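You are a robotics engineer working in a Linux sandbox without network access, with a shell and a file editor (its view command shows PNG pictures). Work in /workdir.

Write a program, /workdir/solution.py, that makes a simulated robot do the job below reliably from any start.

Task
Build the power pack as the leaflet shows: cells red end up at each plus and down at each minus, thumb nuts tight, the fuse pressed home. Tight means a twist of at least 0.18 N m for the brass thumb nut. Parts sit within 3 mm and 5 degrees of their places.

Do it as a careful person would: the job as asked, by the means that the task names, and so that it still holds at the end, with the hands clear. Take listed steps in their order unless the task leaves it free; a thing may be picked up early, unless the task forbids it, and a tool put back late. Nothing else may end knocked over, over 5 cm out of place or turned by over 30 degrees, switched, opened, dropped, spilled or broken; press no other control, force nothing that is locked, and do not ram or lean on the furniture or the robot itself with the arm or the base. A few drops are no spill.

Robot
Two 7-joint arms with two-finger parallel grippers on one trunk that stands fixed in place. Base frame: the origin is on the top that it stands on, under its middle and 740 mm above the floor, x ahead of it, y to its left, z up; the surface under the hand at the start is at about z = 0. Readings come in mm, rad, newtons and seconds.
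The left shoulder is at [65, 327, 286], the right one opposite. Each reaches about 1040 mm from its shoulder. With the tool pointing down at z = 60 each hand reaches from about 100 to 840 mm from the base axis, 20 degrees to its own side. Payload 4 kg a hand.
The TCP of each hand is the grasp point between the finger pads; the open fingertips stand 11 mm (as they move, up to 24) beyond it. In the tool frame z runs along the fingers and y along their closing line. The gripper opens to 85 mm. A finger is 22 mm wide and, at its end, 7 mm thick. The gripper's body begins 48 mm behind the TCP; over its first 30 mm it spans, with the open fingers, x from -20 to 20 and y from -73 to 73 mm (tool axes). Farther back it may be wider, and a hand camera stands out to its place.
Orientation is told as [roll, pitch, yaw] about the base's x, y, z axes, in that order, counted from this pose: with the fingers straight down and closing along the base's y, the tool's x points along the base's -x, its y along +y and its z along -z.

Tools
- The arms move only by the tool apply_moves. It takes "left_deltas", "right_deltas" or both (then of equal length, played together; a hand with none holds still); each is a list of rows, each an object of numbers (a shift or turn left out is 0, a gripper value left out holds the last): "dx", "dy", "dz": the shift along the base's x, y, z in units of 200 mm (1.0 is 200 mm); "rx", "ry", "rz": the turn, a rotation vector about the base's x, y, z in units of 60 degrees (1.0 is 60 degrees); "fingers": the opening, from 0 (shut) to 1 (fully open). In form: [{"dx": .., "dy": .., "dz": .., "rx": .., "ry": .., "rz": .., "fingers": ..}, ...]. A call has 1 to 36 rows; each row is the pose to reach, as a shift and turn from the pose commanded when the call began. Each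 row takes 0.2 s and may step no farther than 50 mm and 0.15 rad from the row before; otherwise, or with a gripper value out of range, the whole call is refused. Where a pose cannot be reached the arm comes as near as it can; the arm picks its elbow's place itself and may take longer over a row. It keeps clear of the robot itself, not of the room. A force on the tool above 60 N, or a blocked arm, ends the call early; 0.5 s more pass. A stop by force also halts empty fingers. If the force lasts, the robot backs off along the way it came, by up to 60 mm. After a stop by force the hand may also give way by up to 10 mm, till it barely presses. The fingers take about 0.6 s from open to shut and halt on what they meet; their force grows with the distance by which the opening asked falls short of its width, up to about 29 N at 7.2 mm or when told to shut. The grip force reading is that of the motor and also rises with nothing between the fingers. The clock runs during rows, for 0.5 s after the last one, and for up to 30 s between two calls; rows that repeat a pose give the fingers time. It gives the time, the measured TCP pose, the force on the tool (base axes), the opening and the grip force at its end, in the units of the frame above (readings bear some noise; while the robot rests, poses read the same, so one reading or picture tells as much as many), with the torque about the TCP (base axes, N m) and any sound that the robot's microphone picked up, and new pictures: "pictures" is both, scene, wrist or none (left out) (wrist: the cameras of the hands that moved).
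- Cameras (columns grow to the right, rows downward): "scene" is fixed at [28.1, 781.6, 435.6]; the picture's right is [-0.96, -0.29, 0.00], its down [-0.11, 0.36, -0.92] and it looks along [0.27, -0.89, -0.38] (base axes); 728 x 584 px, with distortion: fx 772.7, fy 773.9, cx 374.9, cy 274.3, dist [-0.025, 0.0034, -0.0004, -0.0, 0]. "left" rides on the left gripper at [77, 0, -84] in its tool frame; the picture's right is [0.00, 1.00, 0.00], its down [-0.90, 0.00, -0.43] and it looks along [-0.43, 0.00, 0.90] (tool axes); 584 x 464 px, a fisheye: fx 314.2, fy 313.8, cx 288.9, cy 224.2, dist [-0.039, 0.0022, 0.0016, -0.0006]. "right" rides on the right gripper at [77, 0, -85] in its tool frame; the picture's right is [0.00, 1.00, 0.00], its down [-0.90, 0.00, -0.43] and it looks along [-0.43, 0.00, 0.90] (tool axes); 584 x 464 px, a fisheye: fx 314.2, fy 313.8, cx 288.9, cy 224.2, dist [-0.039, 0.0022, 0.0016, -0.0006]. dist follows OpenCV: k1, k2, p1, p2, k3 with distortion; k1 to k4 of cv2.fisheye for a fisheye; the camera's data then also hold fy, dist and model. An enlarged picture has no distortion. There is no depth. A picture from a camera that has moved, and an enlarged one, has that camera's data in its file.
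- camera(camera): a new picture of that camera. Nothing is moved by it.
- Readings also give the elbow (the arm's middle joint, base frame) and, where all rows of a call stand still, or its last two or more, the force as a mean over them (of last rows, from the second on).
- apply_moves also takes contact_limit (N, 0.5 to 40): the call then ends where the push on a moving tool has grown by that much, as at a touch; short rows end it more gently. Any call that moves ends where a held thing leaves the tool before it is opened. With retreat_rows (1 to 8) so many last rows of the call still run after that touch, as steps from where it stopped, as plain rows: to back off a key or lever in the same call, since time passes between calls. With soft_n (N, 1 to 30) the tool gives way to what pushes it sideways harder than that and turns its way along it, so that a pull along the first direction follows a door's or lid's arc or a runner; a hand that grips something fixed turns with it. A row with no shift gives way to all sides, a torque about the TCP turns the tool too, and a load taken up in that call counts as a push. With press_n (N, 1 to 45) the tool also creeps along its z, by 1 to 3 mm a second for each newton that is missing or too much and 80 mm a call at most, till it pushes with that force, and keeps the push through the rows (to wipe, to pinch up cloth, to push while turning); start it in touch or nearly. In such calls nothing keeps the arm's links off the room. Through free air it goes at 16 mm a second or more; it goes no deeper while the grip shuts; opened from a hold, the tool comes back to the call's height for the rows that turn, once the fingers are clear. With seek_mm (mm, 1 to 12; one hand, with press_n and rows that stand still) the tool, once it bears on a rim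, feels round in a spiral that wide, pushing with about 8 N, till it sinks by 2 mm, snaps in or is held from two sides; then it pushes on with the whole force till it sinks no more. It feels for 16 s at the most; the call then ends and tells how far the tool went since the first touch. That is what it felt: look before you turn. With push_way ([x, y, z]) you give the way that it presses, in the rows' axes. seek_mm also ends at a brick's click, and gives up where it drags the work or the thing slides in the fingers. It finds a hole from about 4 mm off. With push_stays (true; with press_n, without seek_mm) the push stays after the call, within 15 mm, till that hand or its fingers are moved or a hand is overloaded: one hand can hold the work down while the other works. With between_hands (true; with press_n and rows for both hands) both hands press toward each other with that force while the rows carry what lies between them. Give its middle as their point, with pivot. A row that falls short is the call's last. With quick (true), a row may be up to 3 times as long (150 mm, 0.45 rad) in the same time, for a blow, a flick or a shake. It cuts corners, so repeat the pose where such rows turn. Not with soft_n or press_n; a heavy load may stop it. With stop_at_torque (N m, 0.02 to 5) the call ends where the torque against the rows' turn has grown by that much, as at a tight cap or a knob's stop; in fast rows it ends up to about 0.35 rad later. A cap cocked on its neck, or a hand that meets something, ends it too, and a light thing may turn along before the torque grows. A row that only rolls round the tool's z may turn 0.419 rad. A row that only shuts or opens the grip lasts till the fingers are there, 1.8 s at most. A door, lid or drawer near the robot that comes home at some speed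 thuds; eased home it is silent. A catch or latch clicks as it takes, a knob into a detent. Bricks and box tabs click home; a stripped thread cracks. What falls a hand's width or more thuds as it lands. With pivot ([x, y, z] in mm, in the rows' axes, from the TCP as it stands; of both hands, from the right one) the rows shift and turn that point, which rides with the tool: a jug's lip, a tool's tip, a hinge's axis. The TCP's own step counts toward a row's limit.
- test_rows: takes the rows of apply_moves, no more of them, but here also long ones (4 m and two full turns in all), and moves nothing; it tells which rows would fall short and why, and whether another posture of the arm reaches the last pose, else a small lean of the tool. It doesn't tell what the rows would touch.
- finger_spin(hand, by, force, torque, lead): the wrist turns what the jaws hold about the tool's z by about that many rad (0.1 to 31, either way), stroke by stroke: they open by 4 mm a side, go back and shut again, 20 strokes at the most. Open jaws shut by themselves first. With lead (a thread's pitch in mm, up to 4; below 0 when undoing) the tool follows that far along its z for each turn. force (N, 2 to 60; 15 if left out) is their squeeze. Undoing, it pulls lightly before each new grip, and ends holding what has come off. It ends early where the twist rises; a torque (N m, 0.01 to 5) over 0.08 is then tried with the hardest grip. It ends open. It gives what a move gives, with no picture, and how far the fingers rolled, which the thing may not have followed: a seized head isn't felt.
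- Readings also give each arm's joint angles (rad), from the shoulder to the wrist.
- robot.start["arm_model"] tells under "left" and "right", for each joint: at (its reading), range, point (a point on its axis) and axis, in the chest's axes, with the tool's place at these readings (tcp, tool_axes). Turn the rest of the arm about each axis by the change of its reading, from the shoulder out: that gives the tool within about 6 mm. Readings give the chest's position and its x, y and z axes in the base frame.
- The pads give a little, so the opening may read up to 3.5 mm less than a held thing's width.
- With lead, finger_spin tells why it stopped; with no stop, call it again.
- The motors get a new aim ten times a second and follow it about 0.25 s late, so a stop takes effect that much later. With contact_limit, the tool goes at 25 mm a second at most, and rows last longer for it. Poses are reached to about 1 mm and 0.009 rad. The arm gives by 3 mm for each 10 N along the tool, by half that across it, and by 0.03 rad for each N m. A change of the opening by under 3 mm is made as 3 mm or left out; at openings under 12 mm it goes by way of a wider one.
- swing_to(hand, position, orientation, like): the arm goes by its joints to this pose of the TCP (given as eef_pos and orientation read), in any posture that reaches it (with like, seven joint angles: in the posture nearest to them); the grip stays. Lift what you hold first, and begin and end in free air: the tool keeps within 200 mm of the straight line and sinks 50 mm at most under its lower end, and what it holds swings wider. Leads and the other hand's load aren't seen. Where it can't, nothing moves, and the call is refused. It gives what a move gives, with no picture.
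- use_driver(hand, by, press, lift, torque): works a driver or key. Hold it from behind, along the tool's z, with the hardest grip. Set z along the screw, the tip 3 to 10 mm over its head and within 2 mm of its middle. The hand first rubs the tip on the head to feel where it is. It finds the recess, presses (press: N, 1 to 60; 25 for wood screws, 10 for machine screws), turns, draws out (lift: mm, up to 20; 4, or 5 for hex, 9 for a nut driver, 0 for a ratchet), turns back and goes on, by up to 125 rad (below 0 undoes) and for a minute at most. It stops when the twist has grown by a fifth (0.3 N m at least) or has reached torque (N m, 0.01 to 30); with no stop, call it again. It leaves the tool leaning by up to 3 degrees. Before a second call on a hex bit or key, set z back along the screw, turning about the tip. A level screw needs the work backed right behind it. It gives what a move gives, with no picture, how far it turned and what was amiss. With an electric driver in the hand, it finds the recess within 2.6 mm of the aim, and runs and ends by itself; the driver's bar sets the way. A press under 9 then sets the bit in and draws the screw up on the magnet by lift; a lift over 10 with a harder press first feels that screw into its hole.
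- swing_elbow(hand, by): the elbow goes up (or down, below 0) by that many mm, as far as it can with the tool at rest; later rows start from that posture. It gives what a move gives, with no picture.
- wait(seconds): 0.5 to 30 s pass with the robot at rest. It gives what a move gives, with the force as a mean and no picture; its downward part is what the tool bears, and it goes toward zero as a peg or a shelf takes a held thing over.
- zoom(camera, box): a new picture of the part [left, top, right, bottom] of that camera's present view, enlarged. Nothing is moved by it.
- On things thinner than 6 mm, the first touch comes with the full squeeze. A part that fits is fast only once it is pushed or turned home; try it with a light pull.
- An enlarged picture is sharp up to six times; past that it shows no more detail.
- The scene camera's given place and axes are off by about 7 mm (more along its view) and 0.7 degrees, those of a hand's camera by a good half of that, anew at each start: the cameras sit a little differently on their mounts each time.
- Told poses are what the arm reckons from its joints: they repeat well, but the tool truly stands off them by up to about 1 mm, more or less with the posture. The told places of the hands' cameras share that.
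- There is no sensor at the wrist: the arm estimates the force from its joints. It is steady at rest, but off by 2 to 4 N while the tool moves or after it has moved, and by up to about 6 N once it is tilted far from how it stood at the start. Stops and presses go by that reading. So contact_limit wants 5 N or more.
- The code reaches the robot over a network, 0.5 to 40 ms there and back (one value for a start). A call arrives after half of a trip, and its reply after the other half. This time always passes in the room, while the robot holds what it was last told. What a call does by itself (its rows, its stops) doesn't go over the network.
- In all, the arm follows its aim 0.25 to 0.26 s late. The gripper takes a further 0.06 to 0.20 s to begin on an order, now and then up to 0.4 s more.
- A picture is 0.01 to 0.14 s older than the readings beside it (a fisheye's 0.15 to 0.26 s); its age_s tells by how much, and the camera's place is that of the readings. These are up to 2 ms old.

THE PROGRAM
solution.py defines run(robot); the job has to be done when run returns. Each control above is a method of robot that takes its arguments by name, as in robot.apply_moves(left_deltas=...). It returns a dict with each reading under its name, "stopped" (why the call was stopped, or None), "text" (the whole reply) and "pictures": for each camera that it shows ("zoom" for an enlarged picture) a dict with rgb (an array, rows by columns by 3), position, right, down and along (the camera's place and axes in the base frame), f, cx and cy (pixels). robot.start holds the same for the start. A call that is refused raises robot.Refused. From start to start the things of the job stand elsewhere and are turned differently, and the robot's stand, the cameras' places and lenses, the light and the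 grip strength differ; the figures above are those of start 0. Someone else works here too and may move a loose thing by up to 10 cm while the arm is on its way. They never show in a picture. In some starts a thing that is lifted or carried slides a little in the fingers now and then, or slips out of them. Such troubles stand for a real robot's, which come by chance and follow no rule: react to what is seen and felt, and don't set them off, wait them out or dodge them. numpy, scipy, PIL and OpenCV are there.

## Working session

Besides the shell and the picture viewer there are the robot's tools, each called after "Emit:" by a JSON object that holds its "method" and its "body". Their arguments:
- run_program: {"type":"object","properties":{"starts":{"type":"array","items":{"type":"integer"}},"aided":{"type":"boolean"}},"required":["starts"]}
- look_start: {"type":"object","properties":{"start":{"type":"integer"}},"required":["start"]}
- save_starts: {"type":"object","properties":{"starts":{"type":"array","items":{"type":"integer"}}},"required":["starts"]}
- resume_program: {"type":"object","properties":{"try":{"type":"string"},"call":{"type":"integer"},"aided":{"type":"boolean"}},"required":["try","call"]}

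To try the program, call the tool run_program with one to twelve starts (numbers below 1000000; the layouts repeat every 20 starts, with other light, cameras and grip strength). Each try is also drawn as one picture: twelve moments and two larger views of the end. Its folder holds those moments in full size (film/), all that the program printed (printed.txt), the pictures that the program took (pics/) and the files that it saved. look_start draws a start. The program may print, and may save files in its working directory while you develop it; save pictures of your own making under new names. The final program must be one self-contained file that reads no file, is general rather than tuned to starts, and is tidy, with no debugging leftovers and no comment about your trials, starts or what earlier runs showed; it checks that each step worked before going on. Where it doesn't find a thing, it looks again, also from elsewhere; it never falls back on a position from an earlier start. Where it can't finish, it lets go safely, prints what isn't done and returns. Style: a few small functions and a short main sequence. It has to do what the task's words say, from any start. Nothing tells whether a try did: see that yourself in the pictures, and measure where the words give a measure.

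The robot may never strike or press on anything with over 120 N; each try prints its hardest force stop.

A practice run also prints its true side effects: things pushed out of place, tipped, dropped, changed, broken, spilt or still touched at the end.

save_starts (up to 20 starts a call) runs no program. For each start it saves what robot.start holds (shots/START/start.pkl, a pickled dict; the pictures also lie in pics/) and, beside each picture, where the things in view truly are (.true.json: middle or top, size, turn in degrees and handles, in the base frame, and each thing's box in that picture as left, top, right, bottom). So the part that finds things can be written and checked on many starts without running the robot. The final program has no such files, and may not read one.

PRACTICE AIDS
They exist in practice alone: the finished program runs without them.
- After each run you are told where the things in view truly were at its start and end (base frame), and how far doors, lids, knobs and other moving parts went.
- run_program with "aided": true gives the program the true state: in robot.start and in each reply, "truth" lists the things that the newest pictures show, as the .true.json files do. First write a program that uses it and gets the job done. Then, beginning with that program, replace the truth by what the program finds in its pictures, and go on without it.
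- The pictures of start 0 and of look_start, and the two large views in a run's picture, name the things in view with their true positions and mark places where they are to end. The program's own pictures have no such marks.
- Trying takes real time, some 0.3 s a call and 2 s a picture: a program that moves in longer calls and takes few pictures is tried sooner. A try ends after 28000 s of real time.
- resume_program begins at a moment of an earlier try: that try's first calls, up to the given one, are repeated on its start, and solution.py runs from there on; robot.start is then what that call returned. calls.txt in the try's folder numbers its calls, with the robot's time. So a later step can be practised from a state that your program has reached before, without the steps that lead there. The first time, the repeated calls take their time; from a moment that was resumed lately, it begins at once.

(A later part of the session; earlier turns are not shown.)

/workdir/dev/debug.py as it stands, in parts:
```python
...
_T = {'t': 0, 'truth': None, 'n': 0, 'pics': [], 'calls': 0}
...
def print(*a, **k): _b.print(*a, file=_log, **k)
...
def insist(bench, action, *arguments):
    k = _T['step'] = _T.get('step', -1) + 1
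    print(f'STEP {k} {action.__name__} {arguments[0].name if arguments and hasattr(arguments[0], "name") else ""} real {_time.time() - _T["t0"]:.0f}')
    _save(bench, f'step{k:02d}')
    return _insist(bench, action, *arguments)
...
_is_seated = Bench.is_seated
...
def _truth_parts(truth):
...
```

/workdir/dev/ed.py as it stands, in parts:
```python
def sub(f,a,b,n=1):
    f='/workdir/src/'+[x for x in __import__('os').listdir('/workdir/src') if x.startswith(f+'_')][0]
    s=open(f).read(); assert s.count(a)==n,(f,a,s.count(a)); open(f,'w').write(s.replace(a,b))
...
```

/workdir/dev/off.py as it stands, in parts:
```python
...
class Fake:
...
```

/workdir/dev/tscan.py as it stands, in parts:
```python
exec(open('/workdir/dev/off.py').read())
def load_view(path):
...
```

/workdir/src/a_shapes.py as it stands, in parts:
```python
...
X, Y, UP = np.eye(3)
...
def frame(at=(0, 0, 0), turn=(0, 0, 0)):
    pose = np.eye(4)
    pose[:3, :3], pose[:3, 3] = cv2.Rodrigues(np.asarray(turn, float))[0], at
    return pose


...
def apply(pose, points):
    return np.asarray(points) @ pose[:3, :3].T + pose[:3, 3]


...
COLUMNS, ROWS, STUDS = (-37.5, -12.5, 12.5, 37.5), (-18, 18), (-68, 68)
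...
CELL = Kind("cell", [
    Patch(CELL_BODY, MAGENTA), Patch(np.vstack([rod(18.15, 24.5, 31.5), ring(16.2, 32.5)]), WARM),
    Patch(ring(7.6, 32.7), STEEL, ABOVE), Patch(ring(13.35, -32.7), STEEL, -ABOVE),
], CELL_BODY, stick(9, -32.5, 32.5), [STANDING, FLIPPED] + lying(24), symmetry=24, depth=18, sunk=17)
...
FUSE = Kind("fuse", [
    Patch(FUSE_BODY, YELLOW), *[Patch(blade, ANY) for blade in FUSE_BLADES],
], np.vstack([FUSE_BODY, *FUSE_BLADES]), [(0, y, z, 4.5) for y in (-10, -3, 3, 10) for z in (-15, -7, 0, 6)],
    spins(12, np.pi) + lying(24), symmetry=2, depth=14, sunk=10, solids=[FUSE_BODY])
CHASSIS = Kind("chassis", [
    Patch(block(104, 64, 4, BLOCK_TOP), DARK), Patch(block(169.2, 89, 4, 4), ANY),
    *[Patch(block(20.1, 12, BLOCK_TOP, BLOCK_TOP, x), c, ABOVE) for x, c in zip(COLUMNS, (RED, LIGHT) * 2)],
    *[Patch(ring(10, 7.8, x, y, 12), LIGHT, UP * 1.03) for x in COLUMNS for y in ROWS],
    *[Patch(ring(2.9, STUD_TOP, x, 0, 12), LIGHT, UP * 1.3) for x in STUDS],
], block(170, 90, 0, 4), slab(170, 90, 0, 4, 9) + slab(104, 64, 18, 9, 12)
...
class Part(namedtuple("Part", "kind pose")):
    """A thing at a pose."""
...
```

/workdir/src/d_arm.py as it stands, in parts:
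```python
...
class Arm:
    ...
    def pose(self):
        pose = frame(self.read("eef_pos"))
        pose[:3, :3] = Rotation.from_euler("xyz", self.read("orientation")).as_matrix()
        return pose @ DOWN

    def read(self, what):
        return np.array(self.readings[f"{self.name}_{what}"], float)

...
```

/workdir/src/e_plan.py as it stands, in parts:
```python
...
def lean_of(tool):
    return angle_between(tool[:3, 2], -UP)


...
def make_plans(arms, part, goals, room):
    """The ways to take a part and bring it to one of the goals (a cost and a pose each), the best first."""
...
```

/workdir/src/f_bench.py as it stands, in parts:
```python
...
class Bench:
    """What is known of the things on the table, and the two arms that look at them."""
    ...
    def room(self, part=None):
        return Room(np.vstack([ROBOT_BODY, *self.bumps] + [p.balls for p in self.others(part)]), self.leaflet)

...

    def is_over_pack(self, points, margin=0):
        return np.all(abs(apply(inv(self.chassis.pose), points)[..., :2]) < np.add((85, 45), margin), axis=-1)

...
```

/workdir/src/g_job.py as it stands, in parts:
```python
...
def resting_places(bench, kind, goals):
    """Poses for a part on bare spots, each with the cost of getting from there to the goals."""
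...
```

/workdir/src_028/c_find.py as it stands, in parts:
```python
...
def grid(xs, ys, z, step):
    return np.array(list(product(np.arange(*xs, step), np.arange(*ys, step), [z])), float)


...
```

```bash
cd /workdir && cat src/g_job.py; cat dev/debug.py; cat dev/sum.sh dev/off.py dev/ed.py
```

```text
# ---------------------------------------------------------------- the job

STROKE, PITCH = 3 * 2 * np.pi / 14, 0.8
NUT_STARTED, NUT_HOME = PLATE_TOP + 14.5, PLATE_TOP + 9.7
FUSE_SEAT = frame((0, 0, PLATE_TOP + 20.4), UP * np.pi / 2)


def resting_places(bench, kind, goals):
    """Poses for a part on bare spots, each with the cost of getting from there to the goals."""
    room, places = bench.room(), []
    spots = [spot for spot in bench.spots if gap(np.array([[*spot, 0]]), room.balls) > 50]
    stable = [rest for rest in kind.rests if not (kind is FUSE and Part(kind, rest).upright)]
    for spot, rest in product(spots[::len(spots) // 5 + 1], stable[:1] + stable[1::2]):
        onward = make_plans(bench.arms, Part(kind, shifted(rest, spot)), goals, room) if goals else []
        places += [(onward[0].cost if onward else 40, shifted(rest, spot) @ turn) for turn in kind.turns]
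    return places


def first_plan(bench, part, goals):
    """The best plan for a part that the arm can follow."""
    for plan in make_plans(bench.arms, part, goals, bench.room(part))[:60:2]:
        arm = plan.arm
        bench.call_on(arm)
        there, on = arm.route(arm.aim, hover_over(plan.grasp), 150), arm.route(plan.grasp, plan.end, 170)
        if arm.can_follow(there + [plan.grasp] * 3 + on + [plan.end] * 3):
            return plan
    return None


def choose(bench, kind, goals):
    """Picks a part that has fallen on the pack, or else the one that needs the least turning.

    Gives a plan that takes it to a goal or, failing that, to a better place.
    """
    parts = sorted((p for p in bench.loose if p.kind is kind), key=lambda p: -round(p.pose[2, 2] * goals[0][1][2, 2]))
    parts = [part for part in parts if bench.is_over_pack(part.at)] or parts
    if not parts:
        raise Again(f"no {kind.name} is to be seen")
    for by_stages in (False, True):
        ends = resting_places(bench, kind, goals) if by_stages else goals
        for part in parts:
            plan = first_plan(bench, part, ends)
            if plan:
                return plan
    bench.bumps.clear()
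    bench.misses.append(parts[0].pose)
    raise Again(f"no {kind.name} is within reach")


def fetch(bench, kind, goals):
    """Takes a part, once a close look has confirmed how it lies."""
    plan, seen = choose(bench, kind, goals), []
    while not any(apart(plan.part.pose, part.pose) < 0.01 for part in seen):
        plan.arm.travel(hover_over(plan.grasp))
        seen.append(bench.measure(plan.arm, plan.part))
        plan = choose(bench, kind, goals)
    arm, part, grasp = plan.arm, plan.part, plan.grasp
    opening = Part(kind, inv(grasp) @ part.pose).span + PLAY
    arm.grip(opening)
    arm.travel(hover_over(grasp))
    arm.reach(backed_off(grasp, (max(part.top, 25) - grasp[2, 3] + 28) / np.cos(lean_of(grasp))))
    if arm.feel(grasp, 7) > 3.5:
        tips = [(x, y * (opening / 2 + 3.5), fingertip(opening)) for x in (-7, 7) for y in (-1, 1)]
        bench.bumps += [(*tip, 3) for tip in apply(arm.pose, tips)]
        raise Again(f"the fingers met something on the way to the {kind.name}")
    arm.grip(0)
    bench.forget(part)
    arm.held = Part(kind, inv(arm.pose) @ part.pose)
    arm.held.pose[1, 3] = (inv(grasp) @ part.pose)[1, 3]
    arm.rise()
    if not arm.holds():
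        raise Again(f"the {kind.name} was not lifted")
    bench.measure_held(arm)
    return arm


def best_placing(bench, arm, goals):
    options = placings(arm, arm.held, goals, bench.room())
    return min(options, key=lambda option: option[0] + detour(arm, option[1]), default=(0, None))[1]


def let_go(arm):
    arm.grip(arm.held.span + 9)
    arm.held = None
    arm.rise()


def put_down(bench, arm, goals=()):
    """Sets the held part on a bare spot."""
    kind = arm.held.kind
    tool = best_placing(bench, arm, resting_places(bench, kind, goals))
    if tool is None:
        raise Again(f"there is no way to put the {kind.name} down")
    arm.travel(shifted(tool, UP * 14))
    arm.feel(shifted(tool, UP * -8), 6)
    bench.loose.insert(0, Part(kind, arm.pose @ arm.held.pose))
    let_go(arm)


def carry_to(bench, kind, seat):
    """Brings a part of this kind over its seat, by way of a bare spot if need be. Gives the arm and the turned seat."""
    goals = [(0, bench.chassis.pose @ seat @ turn) for turn in kind.turns]
    if bench.busy_arm.held and bench.attempt % 3 == 0:
        put_down(bench, bench.busy_arm, goals)
    for _ in range(3):
        arm = bench.busy_arm if bench.busy_arm.held else fetch(bench, kind, goals)
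        tool = best_placing(bench, arm, goals)
        if tool is not None:
            arm.travel(shifted(tool, UP * (arm.height(tool) + 8 - tool[2, 3])))
            return arm, inv(bench.chassis.pose) @ tool @ arm.held.pose
        put_down(bench, arm, goals)
    raise Again(f"the {kind.name} cannot be brought to its seat")


def line_up(bench, arm, seat, entry):
    """Measures the seat and the held part, and brings it to where it enters. Gives the tool's pose at the seat."""
    hover, kind = arm.aim, arm.held.kind
    if kind is PLATE:
        arm.reach(hover @ frame((0, 75, 0)))
    bench.measure_pack(arm)
    if kind is PLATE:
        arm.reach(hover)
    if kind is NUT:
        studs = Part(STUD_TIPS, bench.chassis.pose)
        view = bench.look(arm, studs, rod(20, PLATE_TOP, STUD_TOP, seat[0, 3]))
        bench.chassis = Part(CHASSIS, fit(view, studs, (2, 2, 0.01, 0.001, 0.001, 0.001), 2).part.pose)
    bench.measure_held(arm)
    nudge = apply(spin(2.4 * bench.attempt), X * 1.2 * (bench.attempt > 3))
    tool = shifted(bench.chassis.pose @ seat @ inv(arm.held.pose), nudge)
    arm.reach(shifted(tool, UP * (entry + 3)), contact_limit=14)
    return tool


def install(bench, kind, seat, entry):
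    """Sets a part on its seat, which it enters over the last `entry` mm."""
    arm, seat = carry_to(bench, kind, seat)
    tool = line_up(bench, arm, seat, entry)
    if arm.feel(shifted(tool, UP * -2), 7) > 2 + entry / 2:
        raise Again(f"the {kind.name} does not go in")
    let_go(arm)
    bench.fitted.append((kind, seat))
    with suppress(Again):
        bench.measure_pack(arm)
        if bench.is_seated(arm, kind, seat):
            return
    bench.fitted.pop()
    raise Again(f"the {kind.name} is not in its seat")


def stand_over(bench, place, turns, swing=0.0):
    """Brings an upright hand over a place on the pack, in a turn from which it can swing both ways."""
    def cost(option):
        arm, tool = option[0], bench.chassis.pose @ frame(place) @ option[1]
        poses = [shifted(tool, UP * 50) @ spin(angle) for angle in np.linspace(-swing, swing, 5)]
        return awkwardness(arm, poses, 40, bench.room()) + detour(arm, tool)

    arm, turn = min(product(bench.arms, [DOWN @ turn for turn in turns]), key=cost)
    bench.call_on(arm)
    arm.travel(shifted(bench.chassis.pose @ frame(place) @ turn, UP * 60))
    bench.measure_pack(arm)
    return arm, bench.chassis.pose @ frame(place) @ turn


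def run_down(arm, square):
    """Spins a nut down in strokes that clear the terminals, until two in a row stop at the torque."""
    stops = 0
    for _ in range(45):
        stroke = STROKE / 2 if stops else STROKE
        arm.reach(square @ spin(-stroke / 2))
        reply = arm.call("finger_spin", hand=arm.name, by=stroke, force=15, torque=0.22, lead=PITCH)
        arm.aim, stops = arm.pose, stops + 1 if "torque" in (reply["stopped"] or "") else 0
        if stops == 2:
            return
    raise Again("the nut does not come tight")


def tighten(bench, x):
    """Screws a nut down, then gives it a last firm turn while pressing on it, so that the pack cannot turn along."""
    arm, tool = stand_over(bench, (x, 0, PLATE_TOP + 6.5), spins(2), STROKE / 2)
    square = backed_off(tool, fingertip(NUT.width))
    arm.grip(38)
    arm.reach(shifted(square, UP * 20))
    if arm.feel(square, 7) > 3.5:
        raise Again("the fingers met something on the way to the nut")
    run_down(arm, square)
    arm.reach(square @ spin(-0.35))
    arm.grip(0)
    arm.move(shifted(arm.aim, UP * -4))
    arm.follow(line(arm.aim, arm.aim @ spin(0.9), turn_step=0.03), stop_at_torque=0.4)
    arm.grip(38)
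    arm.rise()
    bench.measure_pack(arm)
    if not bench.is_seated(arm, NUT, frame((x, 0, NUT_HOME))):
        raise Again("the nut is not down")


def plug_fuse(bench):
    arm, seat = carry_to(bench, FUSE, FUSE_SEAT)
    tool = line_up(bench, arm, seat, 12)
    arm.move(shifted(tool, UP * -16), 8, contact_limit=26)
    if "snap" not in arm.readings["text"]:
        raise Again("the fuse does not snap in")
    let_go(arm)
    bench.fitted.append((FUSE, seat))


def press_fuse(bench):
    """Presses the fuse home with the shut fingertips."""
    arm, tool = stand_over(bench, apply(FUSE_SEAT, UP * 10.3), spins(12))
    touch = backed_off(tool, fingertip(0))
    arm.grip(0)
    arm.reach(shifted(touch, UP * 12))
    arm.move(shifted(touch, UP * -16), 4, contact_limit=30)
    arm.reach(shifted(touch, UP * 40), 12)
    arm.grip(60)
    bench.measure_pack(arm)
    if not bench.is_seated(arm, FUSE, FUSE_SEAT):
        raise Again("the fuse is not home")


def set_up(bench):
    for arm in bench.arms:
        bench.calibrate(arm)
    bench.survey()


def clear_away(bench):
    for arm in sorted(bench.arms, key=lambda arm: arm.parked):
        if arm.held:
            put_down(bench, arm)
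        bench.park(arm)


def recover(bench):
    """After a mishap: lifts the hand clear and finds out anew where things are."""
    arm = bench.busy_arm
    if arm.held and not arm.holds():
        arm.held = None
    if not arm.held and arm.read("grip_width") > 3:
        arm.grip(min(85, arm.read("grip_width") + 4))
    arm.rise()
    if not arm.held:
        arm.grip(85)
    bench.find_pack(arm)
    if not arm.held:
        bench.survey()


def insist(bench, action, *arguments):
    """Does a step, anew after each mishap; tells whether it worked in the end."""
    for bench.attempt in range(8):
        try:
            if bench.attempt:
                recover(bench)
            action(bench, *arguments)
            return True
        except Again as trouble:
            print(f"Trouble: {trouble}.")
    return False


def steps():
    """The leaflet's steps in their order: a name, an action and its arguments."""
    yield "finding the parts", set_up
    for sign, attitude, columns in (("plus", STANDING, COLUMNS[::2]), ("minus", FLIPPED, COLUMNS[1::2])):
        for x, y in product(columns, ROWS):
            yield f"a cell at {sign}", install, CELL, frame((x, y, 40.3)) @ attitude, BLOCK_TOP - 7.5
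    for x in STUDS:
        yield "a spacer tube", install, TUBE, frame((x, 0, 38.3)), STUD_TOP - 4
    yield "the contact plate", install, PLATE, frame((0, 0, PLATE_TOP)), STUD_TOP - PLATE_TOP + 4
    for x in STUDS:
        yield "a thumb nut", install, NUT, frame((x, 0, NUT_STARTED)), STUD_TOP + 9.7 - NUT_STARTED
        yield "tightening it", tighten, x
    yield "the fuse", plug_fuse
    yield "pressing it home", press_fuse


def run(robot):
    bench, to_do = Bench(robot), list(steps())
    while to_do and insist(bench, *to_do[0][1:]):
        to_do.pop(0)
    insist(bench, clear_away)
    if to_do:
        print("Not done:", "; ".join(step[0] for step in to_do))


# ======================= development layer =======================
import time as _time, pickle as _pickle, sys as _sys
np.set_printoptions(suppress=True, precision=2, linewidth=200)
_T = {'t': 0, 'truth': None, 'n': 0, 'pics': [], 'calls': 0}
import builtins as _b
_log = open('log.txt', 'w', buffering=1)
def print(*a, **k): _b.print(*a, file=_log, **k)
_call = Arm.call
def _logged(self, control, **a):
    _T['calls'] += 1
    try: r = _call(self, control, **a)
    except Again as e:
        print('  !!', control, e); raise
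    if r.get('truth'): _T['truth'] = r['truth']
    if control == 'test_rows':
        if 'short' in r['text']: print('  test_rows', self.name, r['text'][:230])
    elif control in ('wait', 'zoom', 'camera') and not _T.get('all'): pass
    elif 'time' in r:
        rows = a.get(self.name + '_deltas', [])
        opts = {k: v for k, v in a.items() if 'deltas' not in k and k != 'hand'}
        known = ('time', 'left_', 'right_', 'chest')
        extra = [l for l in r['text'].split('\n') if not l.startswith(known) and 'joints allow' not in l]
        extra = [l.replace('the force on the tool', 'F')[:150] for l in extra]
        if control == 'swing_elbow': extra = [self.read('joint angles'), self.read('elbow')]
        print(f"  #{_T['calls']} {r['time']:.1f} {self.name[0]} {control[:5]} n{len(rows)} {opts or ''} p{self.read('eef_pos')} o{np.degrees(self.read('orientation')).round(1)} F{self.read('force')} M{self.read('moment')} w{self.read('grip_width')}/{self.read('gripper_force')}", *extra)
    return r
Arm.call = _logged
_fit = fit
def fit(view, part, spread, reach=4, floor=-10, basis=np.eye(4)):
    f = _fit(view, part, spread, reach, floor, basis)
    if _T.get('quiet'): return f
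    d = inv(basis)[:3, :3] @ (f.part.at - part.at); w = inv(basis)[:3, :3] @ turn_between(part.pose, f.part.pose)
    _T['n'] += 1
    print(f"  fit{_T['n']} {part.kind.name} s={f.score:.2f} at{f.part.at} d{d} turn{np.degrees(w).round(1)} z{f.part.pose[:3,2]}")
    ims = []
    for m in [f.match]:
        view = m.view; im = view.data['rgb'][:, :, ::-1].copy()
        try:
            pts = outline(view, part.kind, f.part.pose)[0]; world = apply(f.part.pose, pts); px = view.project(world)
            for u, ok in zip(px, view.shows(world, px) & (world[:, 2] > floor)):
                cv2.circle(im, tuple(int(np.clip(x, -999, 999) * 16) for x in u), 14, (0, 0, 255) if ok else (255, 0, 0), -1, cv2.LINE_AA, 4)
            for u in m.edges[abs(m.misfit(f.part.pose, view.pose)) < max(0.35, m.size)]: cv2.circle(im, tuple(int(x * 16) for x in u), 16, (0, 255, 0), -1, cv2.LINE_AA, 4)
        except Exception as e: print('draw', e)
        ims.append(cv2.resize(im, (int(im.shape[1] * 584 / im.shape[0]), 584)))
    cv2.imwrite(f"fit{_T['n']:03d}.jpg", np.hstack(ims))
    return f
_KINDS = {k.name: k for k in (CELL, TUBE, PLATE, NUT, FUSE, CHASSIS)}
def _save(b, name):
    enc = lambda p: p and (p.kind.name, p.pose)
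    _pickle.dump(dict(loose=[enc(p) for p in b.loose], fitted=[(k.name, s) for k, s in b.fitted], chassis=enc(b.chassis), leaflet=b.leaflet, spots=b.spots,
        arms=[(a.mount, enc(a.held), a.parked) for a in b.arms]), open(f'{name}.pkl', 'wb'))
    print('SAVED', name, 'at call', _T['calls'])
def _load(b, path):
    d = _pickle.load(open(path, 'rb')); dec = lambda p: p and Part(_KINDS[p[0]], p[1])
    b.loose = [dec(p) for p in d['loose']]; b.fitted = [(_KINDS[k], s) for k, s in d['fitted']]; b.chassis = dec(d['chassis'])
    b.leaflet, b.spots = d.get('leaflet', X * 500), d.get('spots', [])
    for a, (m, h, p) in zip(b.arms, d['arms']): a.mount, a.held, a.parked = m, dec(h), p
_insist = insist
def insist(bench, action, *arguments):
    k = _T['step'] = _T.get('step', -1) + 1
    print(f'STEP {k} {action.__name__} {arguments[0].name if arguments and hasattr(arguments[0], "name") else ""} real {_time.time() - _T["t0"]:.0f}')
    _save(bench, f'step{k:02d}')
    return _insist(bench, action, *arguments)
_T['t0'] = _time.time()
_survey = Bench.survey
def _s(self):
    _survey(self)
    print('SURVEY leaflet', self.leaflet, 'spots', len(self.spots), [(p.kind.name[:4], *p.at[:2].astype(int).tolist(), round(p.pose[2, 2])) for p in self.loose])
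Bench.survey = _s
_first_plan = first_plan
def first_plan(bench, part, goals):
    t = _time.time(); p = _first_plan(bench, part, goals)
    print('  PLAN', part.kind.name, part.at, goals[0][:3, 3], p and (p.arm.name, round(float(p.cost), 2), 'lean', round(np.degrees(lean_of(p.grasp))), round(np.degrees(lean_of(p.end)))), f'{_time.time() - t:.1f}s')
    return p
_feel = Arm.feel
def _f(self, goal, force):
    r = _feel(self, goal, force); print(f'  FEEL left {r:.1f}'); return r
Arm.feel = _f
_is_seated = Bench.is_seated
def _i(self, arm, kind, seat):
    r = _is_seated(self, arm, kind, seat); print('  SEATED', kind.name, r); return r
Bench.is_seated = _i
_solve = solve_mount
def solve_mount(fits):
    m, e = _solve(fits); print('  MOUNT', m[:3, 3], turn_between(np.eye(4), m) * 1000, round(e, 2)); return m, e
def _resume(robot, folder, first, last=99, skip=()):
    """goes on from the state saved before a step"""
    bench = Bench(robot); _load(bench, f'/workdir/runs/{folder}/step{first:02d}.pkl')
    for k, step in enumerate(steps()):
        _T['step'] = k - 1
        if first <= k <= last and k not in skip: insist(bench, *step[1:])
    _save(bench, 'end')
    return bench
def _truth_parts(truth):
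    out = []
    for t in truth:
        c = np.array(t['centre'], float); yaw = np.radians(t['yaw']); n = t['name']
        if 'chassis' in n: out.append(Part(CHASSIS, frame([c[0], c[1], 0], UP * yaw)))
        elif n == 'pack cell' and t['tilt'] in (0, 180): out.append(Part(CELL, frame(c - [0, 0, .5]) @ (FLIPPED if t['tilt'] else np.eye(4))))
        elif 'tube' in n: out.append(Part(TUBE, frame(c)))
        elif 'plate' in n: out.append(Part(PLATE, frame([c[0], c[1], c[2] - 4], UP * yaw)))
        elif 'nut' in n: out.append(Part(NUT, frame(c + [0, 0, 2])))
        elif 'fuse' in n:
            P = frame(c, UP * yaw) @ frame(turn=X * np.radians(t['tilt'])) @ spin(np.pi / 2) @ frame((0, 0, 4.6))
            out.append(Part(FUSE, P))
    return out
#!/bin/bash
# sum.sh run-folder-prefix : short account of tries
for d in /workdir/runs/$1*; do echo "== $(basename $d) $(grep '^STEP' $d/log.txt | tail -1)"; grep -h "^STEP\|Trouble\|Not done\|!!\|Error\|thud\|crack\|left the tool" $d/log.txt | sed 's/^STEP \([0-9]*\) .*/S\1/; s/^ *\(#[0-9]* [0-9.]*\) .* \(heard.*\|stopped in.*\)/\1 \2/; s/; the commanded.*//; s/^Trouble: //' | cut -c1-${2:-120} | awk '/^S[0-9]/{s=$0;next}{print s": "$0}' | uniq -c | sed 's/^ *1 //; s/^ *//'; tail -n 8 $d/printed.txt | cut -c1-200; done
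"""offline harness: loads the sources without running"""
import glob,pickle,json,sys,os,time
import numpy as np
np.set_printoptions(suppress=True, precision=2, linewidth=200)
src=''.join(open(f).read() for f in sorted(glob.glob('/workdir/src/[a-z]_*.py')))
open('/tmp/all.py','w').write(src)
exec(compile(src,'/tmp/all.py','exec'))
class Fake:
    class Refused(Exception): pass
    def __init__(s,n): s.start=pickle.load(open(f'/workdir/shots/{n}/start.pkl','rb'))
    def camera(s,camera): return {'pictures':s.start['pictures']}
def load_pic(path):
    d=json.load(open(path+'.json')); d['rgb']=cv2.imread(path+'.png')[:,:,::-1]
    return d
def sub(f,a,b,n=1):
    f='/workdir/src/'+[x for x in __import__('os').listdir('/workdir/src') if x.startswith(f+'_')][0]
    s=open(f).read(); assert s.count(a)==n,(f,a,s.count(a)); open(f,'w').write(s.replace(a,b))
def between(f,a,b,new):
    """replaces from the start of a up to the start of b"""
    f='/workdir/src/'+[x for x in __import__('os').listdir('/workdir/src') if x.startswith(f+'_')][0]
    s=open(f).read(); assert s.count(a)==1,(a,s.count(a)); i=s.index(a); j=s.index(b,i+1) if b else len(s)
    open(f,'w').write(s[:i]+new+s[j:])
```

```bash
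cd /workdir && cat > /tmp/e1.py <<'EOF'
exec(open('/workdir/dev/ed.py').read())
sub('f','''    def is_over_pack(self, points, margin=0):
        return np.all(abs(apply(inv(self.chassis.pose), points)[..., :2]) < np.add((85, 45), margin), axis=-1)''','''    def is_over_pack(self, points):
        return np.all(abs(apply(inv(self.chassis.pose), points)[..., :2]) < (85, 45), axis=-1)''')
sub('g','''    for bench.attempt in range(8):
        try:
            if bench.attempt:
''','''    for attempt in range(8):
        bench.attempt = attempt
        try:
            if attempt:
''')
s=open('/workdir/dev/debug.py').read()
s=s.replace("goals[0][:3, 3], p and","goals[0][1][:3, 3] if goals else None, p and")
s=s.replace("""w{self.read('grip_width')}/{self.read('gripper_force')}", *extra)""","""w{self.read('grip_width')}/{self.read('gripper_force')} q{self.read('joint angles').round(1)}", *extra)""")
s=s.replace("""    r = _is_seated(self, arm, kind, seat); print('  SEATED', kind.name, r); return r""","""    r = _is_seated(self, arm, kind, seat); at = (self.chassis.pose @ seat)[:3, 3]
    t = min(_T['truth'] or [{}], key=lambda t: norm(np.array(t.get('centre', (0, 0, 0))) - at))
    print('  SEATED', kind.name, r, 'at', at, 'up' if seat[2, 2] > 0 else 'down', 'truth', t.get('name'), t.get('centre'), t.get('tilt')); return r""")
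s=s.replace("if first <= k <= last and k not in skip: insist(bench, *step[1:])","if first <= k <= last and k not in skip and not insist(bench, *step[1:]): break")
open('/workdir/dev/debug.py','w').write(s)
EOF
python3 /tmp/e1.py; ls dev shots runs | head -120; cat shots/17/pics/*scene*.true.json | python3 -c "
import json,sys
d=json.load(sys.stdin)
for t in (d if isinstance(d,list) else d['things']): print({k:v for k,v in t.items() if k not in('box',)})"
```

```text
dev:
build.sh
debug.py
ed.py
exp1.py
exp2.py
exp3.py
exp4.py
exp5.py
exp6.py
exp7.py
exp8.py
exp9.py
geo1.py
geo2.py
lib0.py
off.py
q1.pkl
scenes0.png
scenes1.png
scenes2.png
scenes3.png
sheet.py
sum.sh
tile.py
tscan.py
v.png
vis0.py

runs:
002_start1
003_start12
004_start12
005_start8
006_start8
007_start8
008_start8
009_start8
010_start8
011_start8
012_start8
013_start8
014_start8
015_start8
016_start8
017_start8
018_start8
019_start8
020_start8
021_start8
022_start20
022_start21
022_start22
023_start24
023_start25
023_start26
023_start29
023_start35
023_start36
023_start37
023_start38
024_start28
025_start28
026_start28
027_start44
027_start46
027_start56
027_start57
028_start44
028_start45
028_start46
028_start49
028_start55
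028_start56
028_start57
028_start58
029_start28

shots:
0
1
10
11
12
13
14
15
16
17
18
19
2
3
4
5
6
7
8
9
{'name': 'power pack chassis', 'centre': [241.0, 87.0, 45.0], 'size': [170.0, 90.0, 89.0], 'yaw': -15.0, 'tilt': 0, 'foot_top_z': [0.0, 89.0]}
{'name': 'pack cell', 'centre': [142.0, 319.0, 9.0], 'size': [18.0, 18.0, 65.0], 'yaw': 90.0, 'tilt': 90, 'foot_top_z': [-4.0, 22.0]}
{'name': 'pack cell', 'centre': [260.0, 261.0, 41.0], 'size': [18.0, 18.0, 65.0], 'yaw': -90.0, 'tilt': 180, 'foot_top_z': [8.0, 73.0]}
{'name': 'pack cell', 'centre': [310.0, 331.0, 41.0], 'size': [18.0, 18.0, 65.0], 'yaw': -90.0, 'tilt': 180, 'foot_top_z': [8.0, 73.0]}
{'name': 'pack cell', 'centre': [310.0, 261.0, 41.0], 'size': [18.0, 18.0, 65.0], 'yaw': -90.0, 'tilt': 180, 'foot_top_z': [8.0, 73.0]}
{'name': 'pack cell', 'centre': [360.0, 331.0, 41.0], 'size': [18.0, 18.0, 65.0], 'yaw': -90.0, 'tilt': 0, 'foot_top_z': [8.0, 73.0]}
{'name': 'pack cell', 'centre': [360.0, 261.0, 41.0], 'size': [18.0, 18.0, 65.0], 'yaw': -90.0, 'tilt': 0, 'foot_top_z': [8.0, 73.0]}
{'name': 'pack cell', 'centre': [410.0, 331.0, 41.0], 'size': [18.0, 18.0, 65.0], 'yaw': -90.0, 'tilt': 180, 'foot_top_z': [8.0, 73.0]}
{'name': 'pack cell', 'centre': [410.0, 261.0, 41.0], 'size': [18.0, 18.0, 65.0], 'yaw': -90.0, 'tilt': 0, 'foot_top_z': [8.0, 73.0]}
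{'name': 'contact plate', 'centre': [424.0, -217.0, 28.0], 'size': [160.0, 56.0, 16.0], 'yaw': -86.0, 'tilt': 0, 'foot_top_z': [20.0, 36.0]}
{'name': 'spacer tube', 'centre': [326.0, -173.0, 42.0], 'size': [14.0, 13.0, 69.0], 'yaw': -86.0, 'tilt': 0, 'foot_top_z': [8.0, 77.0]}
{'name': 'spacer tube', 'centre': [333.0, -273.0, 42.0], 'size': [14.0, 13.0, 69.0], 'yaw': -86.0, 'tilt': 0, 'foot_top_z': [8.0, 77.0]}
{'name': 'brass thumb nut', 'centre': [230.0, -145.0, 16.0], 'size': [26.0, 25.0, 15.0], 'yaw': 42.0, 'tilt': 3, 'foot_top_z': [7.0, 24.0]}
{'name': 'brass thumb nut', 'centre': [248.0, -326.0, 16.0], 'size': [26.0, 25.0, 15.0], 'yaw': 159.0, 'tilt': 0, 'foot_top_z': [8.0, 23.0]}
{'name': 'yellow fuse', 'centre': [220.0, -246.0, 13.0], 'size': [29.0, 9.0, 30.0], 'yaw': 1.0, 'tilt': 90, 'foot_top_z': [8.0, 17.0]}
{'name': 'power pack leaflet', 'centre': [609.0, 16.0, 133.0], 'size': [420.0, 193.0, 265.0], 'yaw': -90.0, 'tilt': 0, 'foot_top_z': [0.0, 265.0]}
```

```bash
cd /workdir && cat > /tmp/t1.py <<'EOF'
exec(open('/workdir/dev/off.py').read())
dbg=open('/workdir/dev/debug.py').read()
exec(dbg[dbg.index('def _truth_parts'):])
def truth(n):
    d=json.load(open(glob.glob(f'/workdir/shots/{n}/pics/*scene*.true.json')[0]))
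    return d if isinstance(d,list) else d['things']
for n in map(int,sys.argv[1:]):
    b=Bench(Fake(n)); T=truth(n)
    parts=_truth_parts(T)
    for t in T:
        if t['name']=='pack cell' and t['tilt'] not in (0,180):
            parts.append(Part(CELL, frame(t['centre'],UP*np.radians(t['yaw']))@frame(turn=X*np.radians(t['tilt']))))
    b.chassis=[p for p in parts if p.kind is CHASSIS][0]; b.loose=[p for p in parts if p.kind is not CHASSIS]
    lf=[t for t in T if 'leaflet' in t['name']][0]; b.leaflet=np.array([lf['centre'][0]-100,lf['centre'][1],0])
    b.spots=grid((200, 441), (-300, 301), 4, 20)
    for p in b.loose:
        if p.kind is FUSE or (p.kind is CELL and not p.upright):
            seat=FUSE_SEAT if p.kind is FUSE else frame((COLUMNS[0],18,40.3))
            goals=[(0,b.chassis.pose@seat@t) for t in p.kind.turns]
            t0=time.time(); pl=make_plans(b.arms,p,goals,b.room(p))
            show=lambda pl:[(x.arm.name,round(float(x.cost),1),round(np.degrees(lean_of(x.grasp))),round(np.degrees(lean_of(x.end))),round(Part(p.kind,inv(x.grasp)@x.part.pose).span)) for x in pl[:3]]
            print(n,p.kind.name,p.at,'direct',len(pl),show(pl),round(time.time()-t0,1))
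            if not pl:
                t0=time.time(); ends=resting_places(b,p.kind,goals); pl=make_plans(b.arms,p,ends,b.room(p))
                print('    staged',len(ends),len(pl),show(pl),round(time.time()-t0,1))
EOF
python3 /tmp/t1.py $(seq 0 19)
```

```text
0 fuse [ 233.58 -269.37   13.  ] direct 0 [] 0.1
    staged 130 75 [('left', 11.6, 0, 0, 29), ('left', 12.0, 0, 0, 29), ('left', 12.2, 0, 0, 29)] 8.0
1 fuse [ 204.23 -314.64   13.  ] direct 0 [] 0.1
    staged 130 51 [('left', 11.6, 0, 0, 29), ('left', 12.2, 0, 0, 29), ('left', 12.4, 10, 10, 29)] 8.1
2 fuse [ 203.8  -275.31   13.  ] direct 0 [] 0.1
    staged 130 63 [('left', 12.0, 0, 0, 29), ('left', 12.4, 10, 10, 29), ('left', 13.4, 10, 10, 29)] 8.6
3 fuse [ 230.04 -304.52   13.  ] direct 0 [] 0.1
    staged 130 63 [('left', 12.1, 0, 0, 29), ('left', 12.3, 0, 0, 29), ('left', 12.5, 10, 10, 29)] 8.3
4 fuse [ 191.29 -212.35   13.  ] direct 0 [] 0.1
    staged 130 51 [('left', 11.3, 0, 0, 29), ('left', 11.7, 0, 0, 29), ('left', 11.9, 10, 10, 29)] 7.1Traceback (most recent call last):
  File "/tmp/t1.py", line 14, in <module>
    lf=[t for t in T if 'leaflet' in t['name']][0]; b.leaflet=np.array([lf['centre'][0]-100,lf['centre'][1],0])
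       ~~~~~~~~~~~~~~~~~~~~~~~~~~~~~~~~~~~~~~~~^^^
IndexError: list index out of range
```

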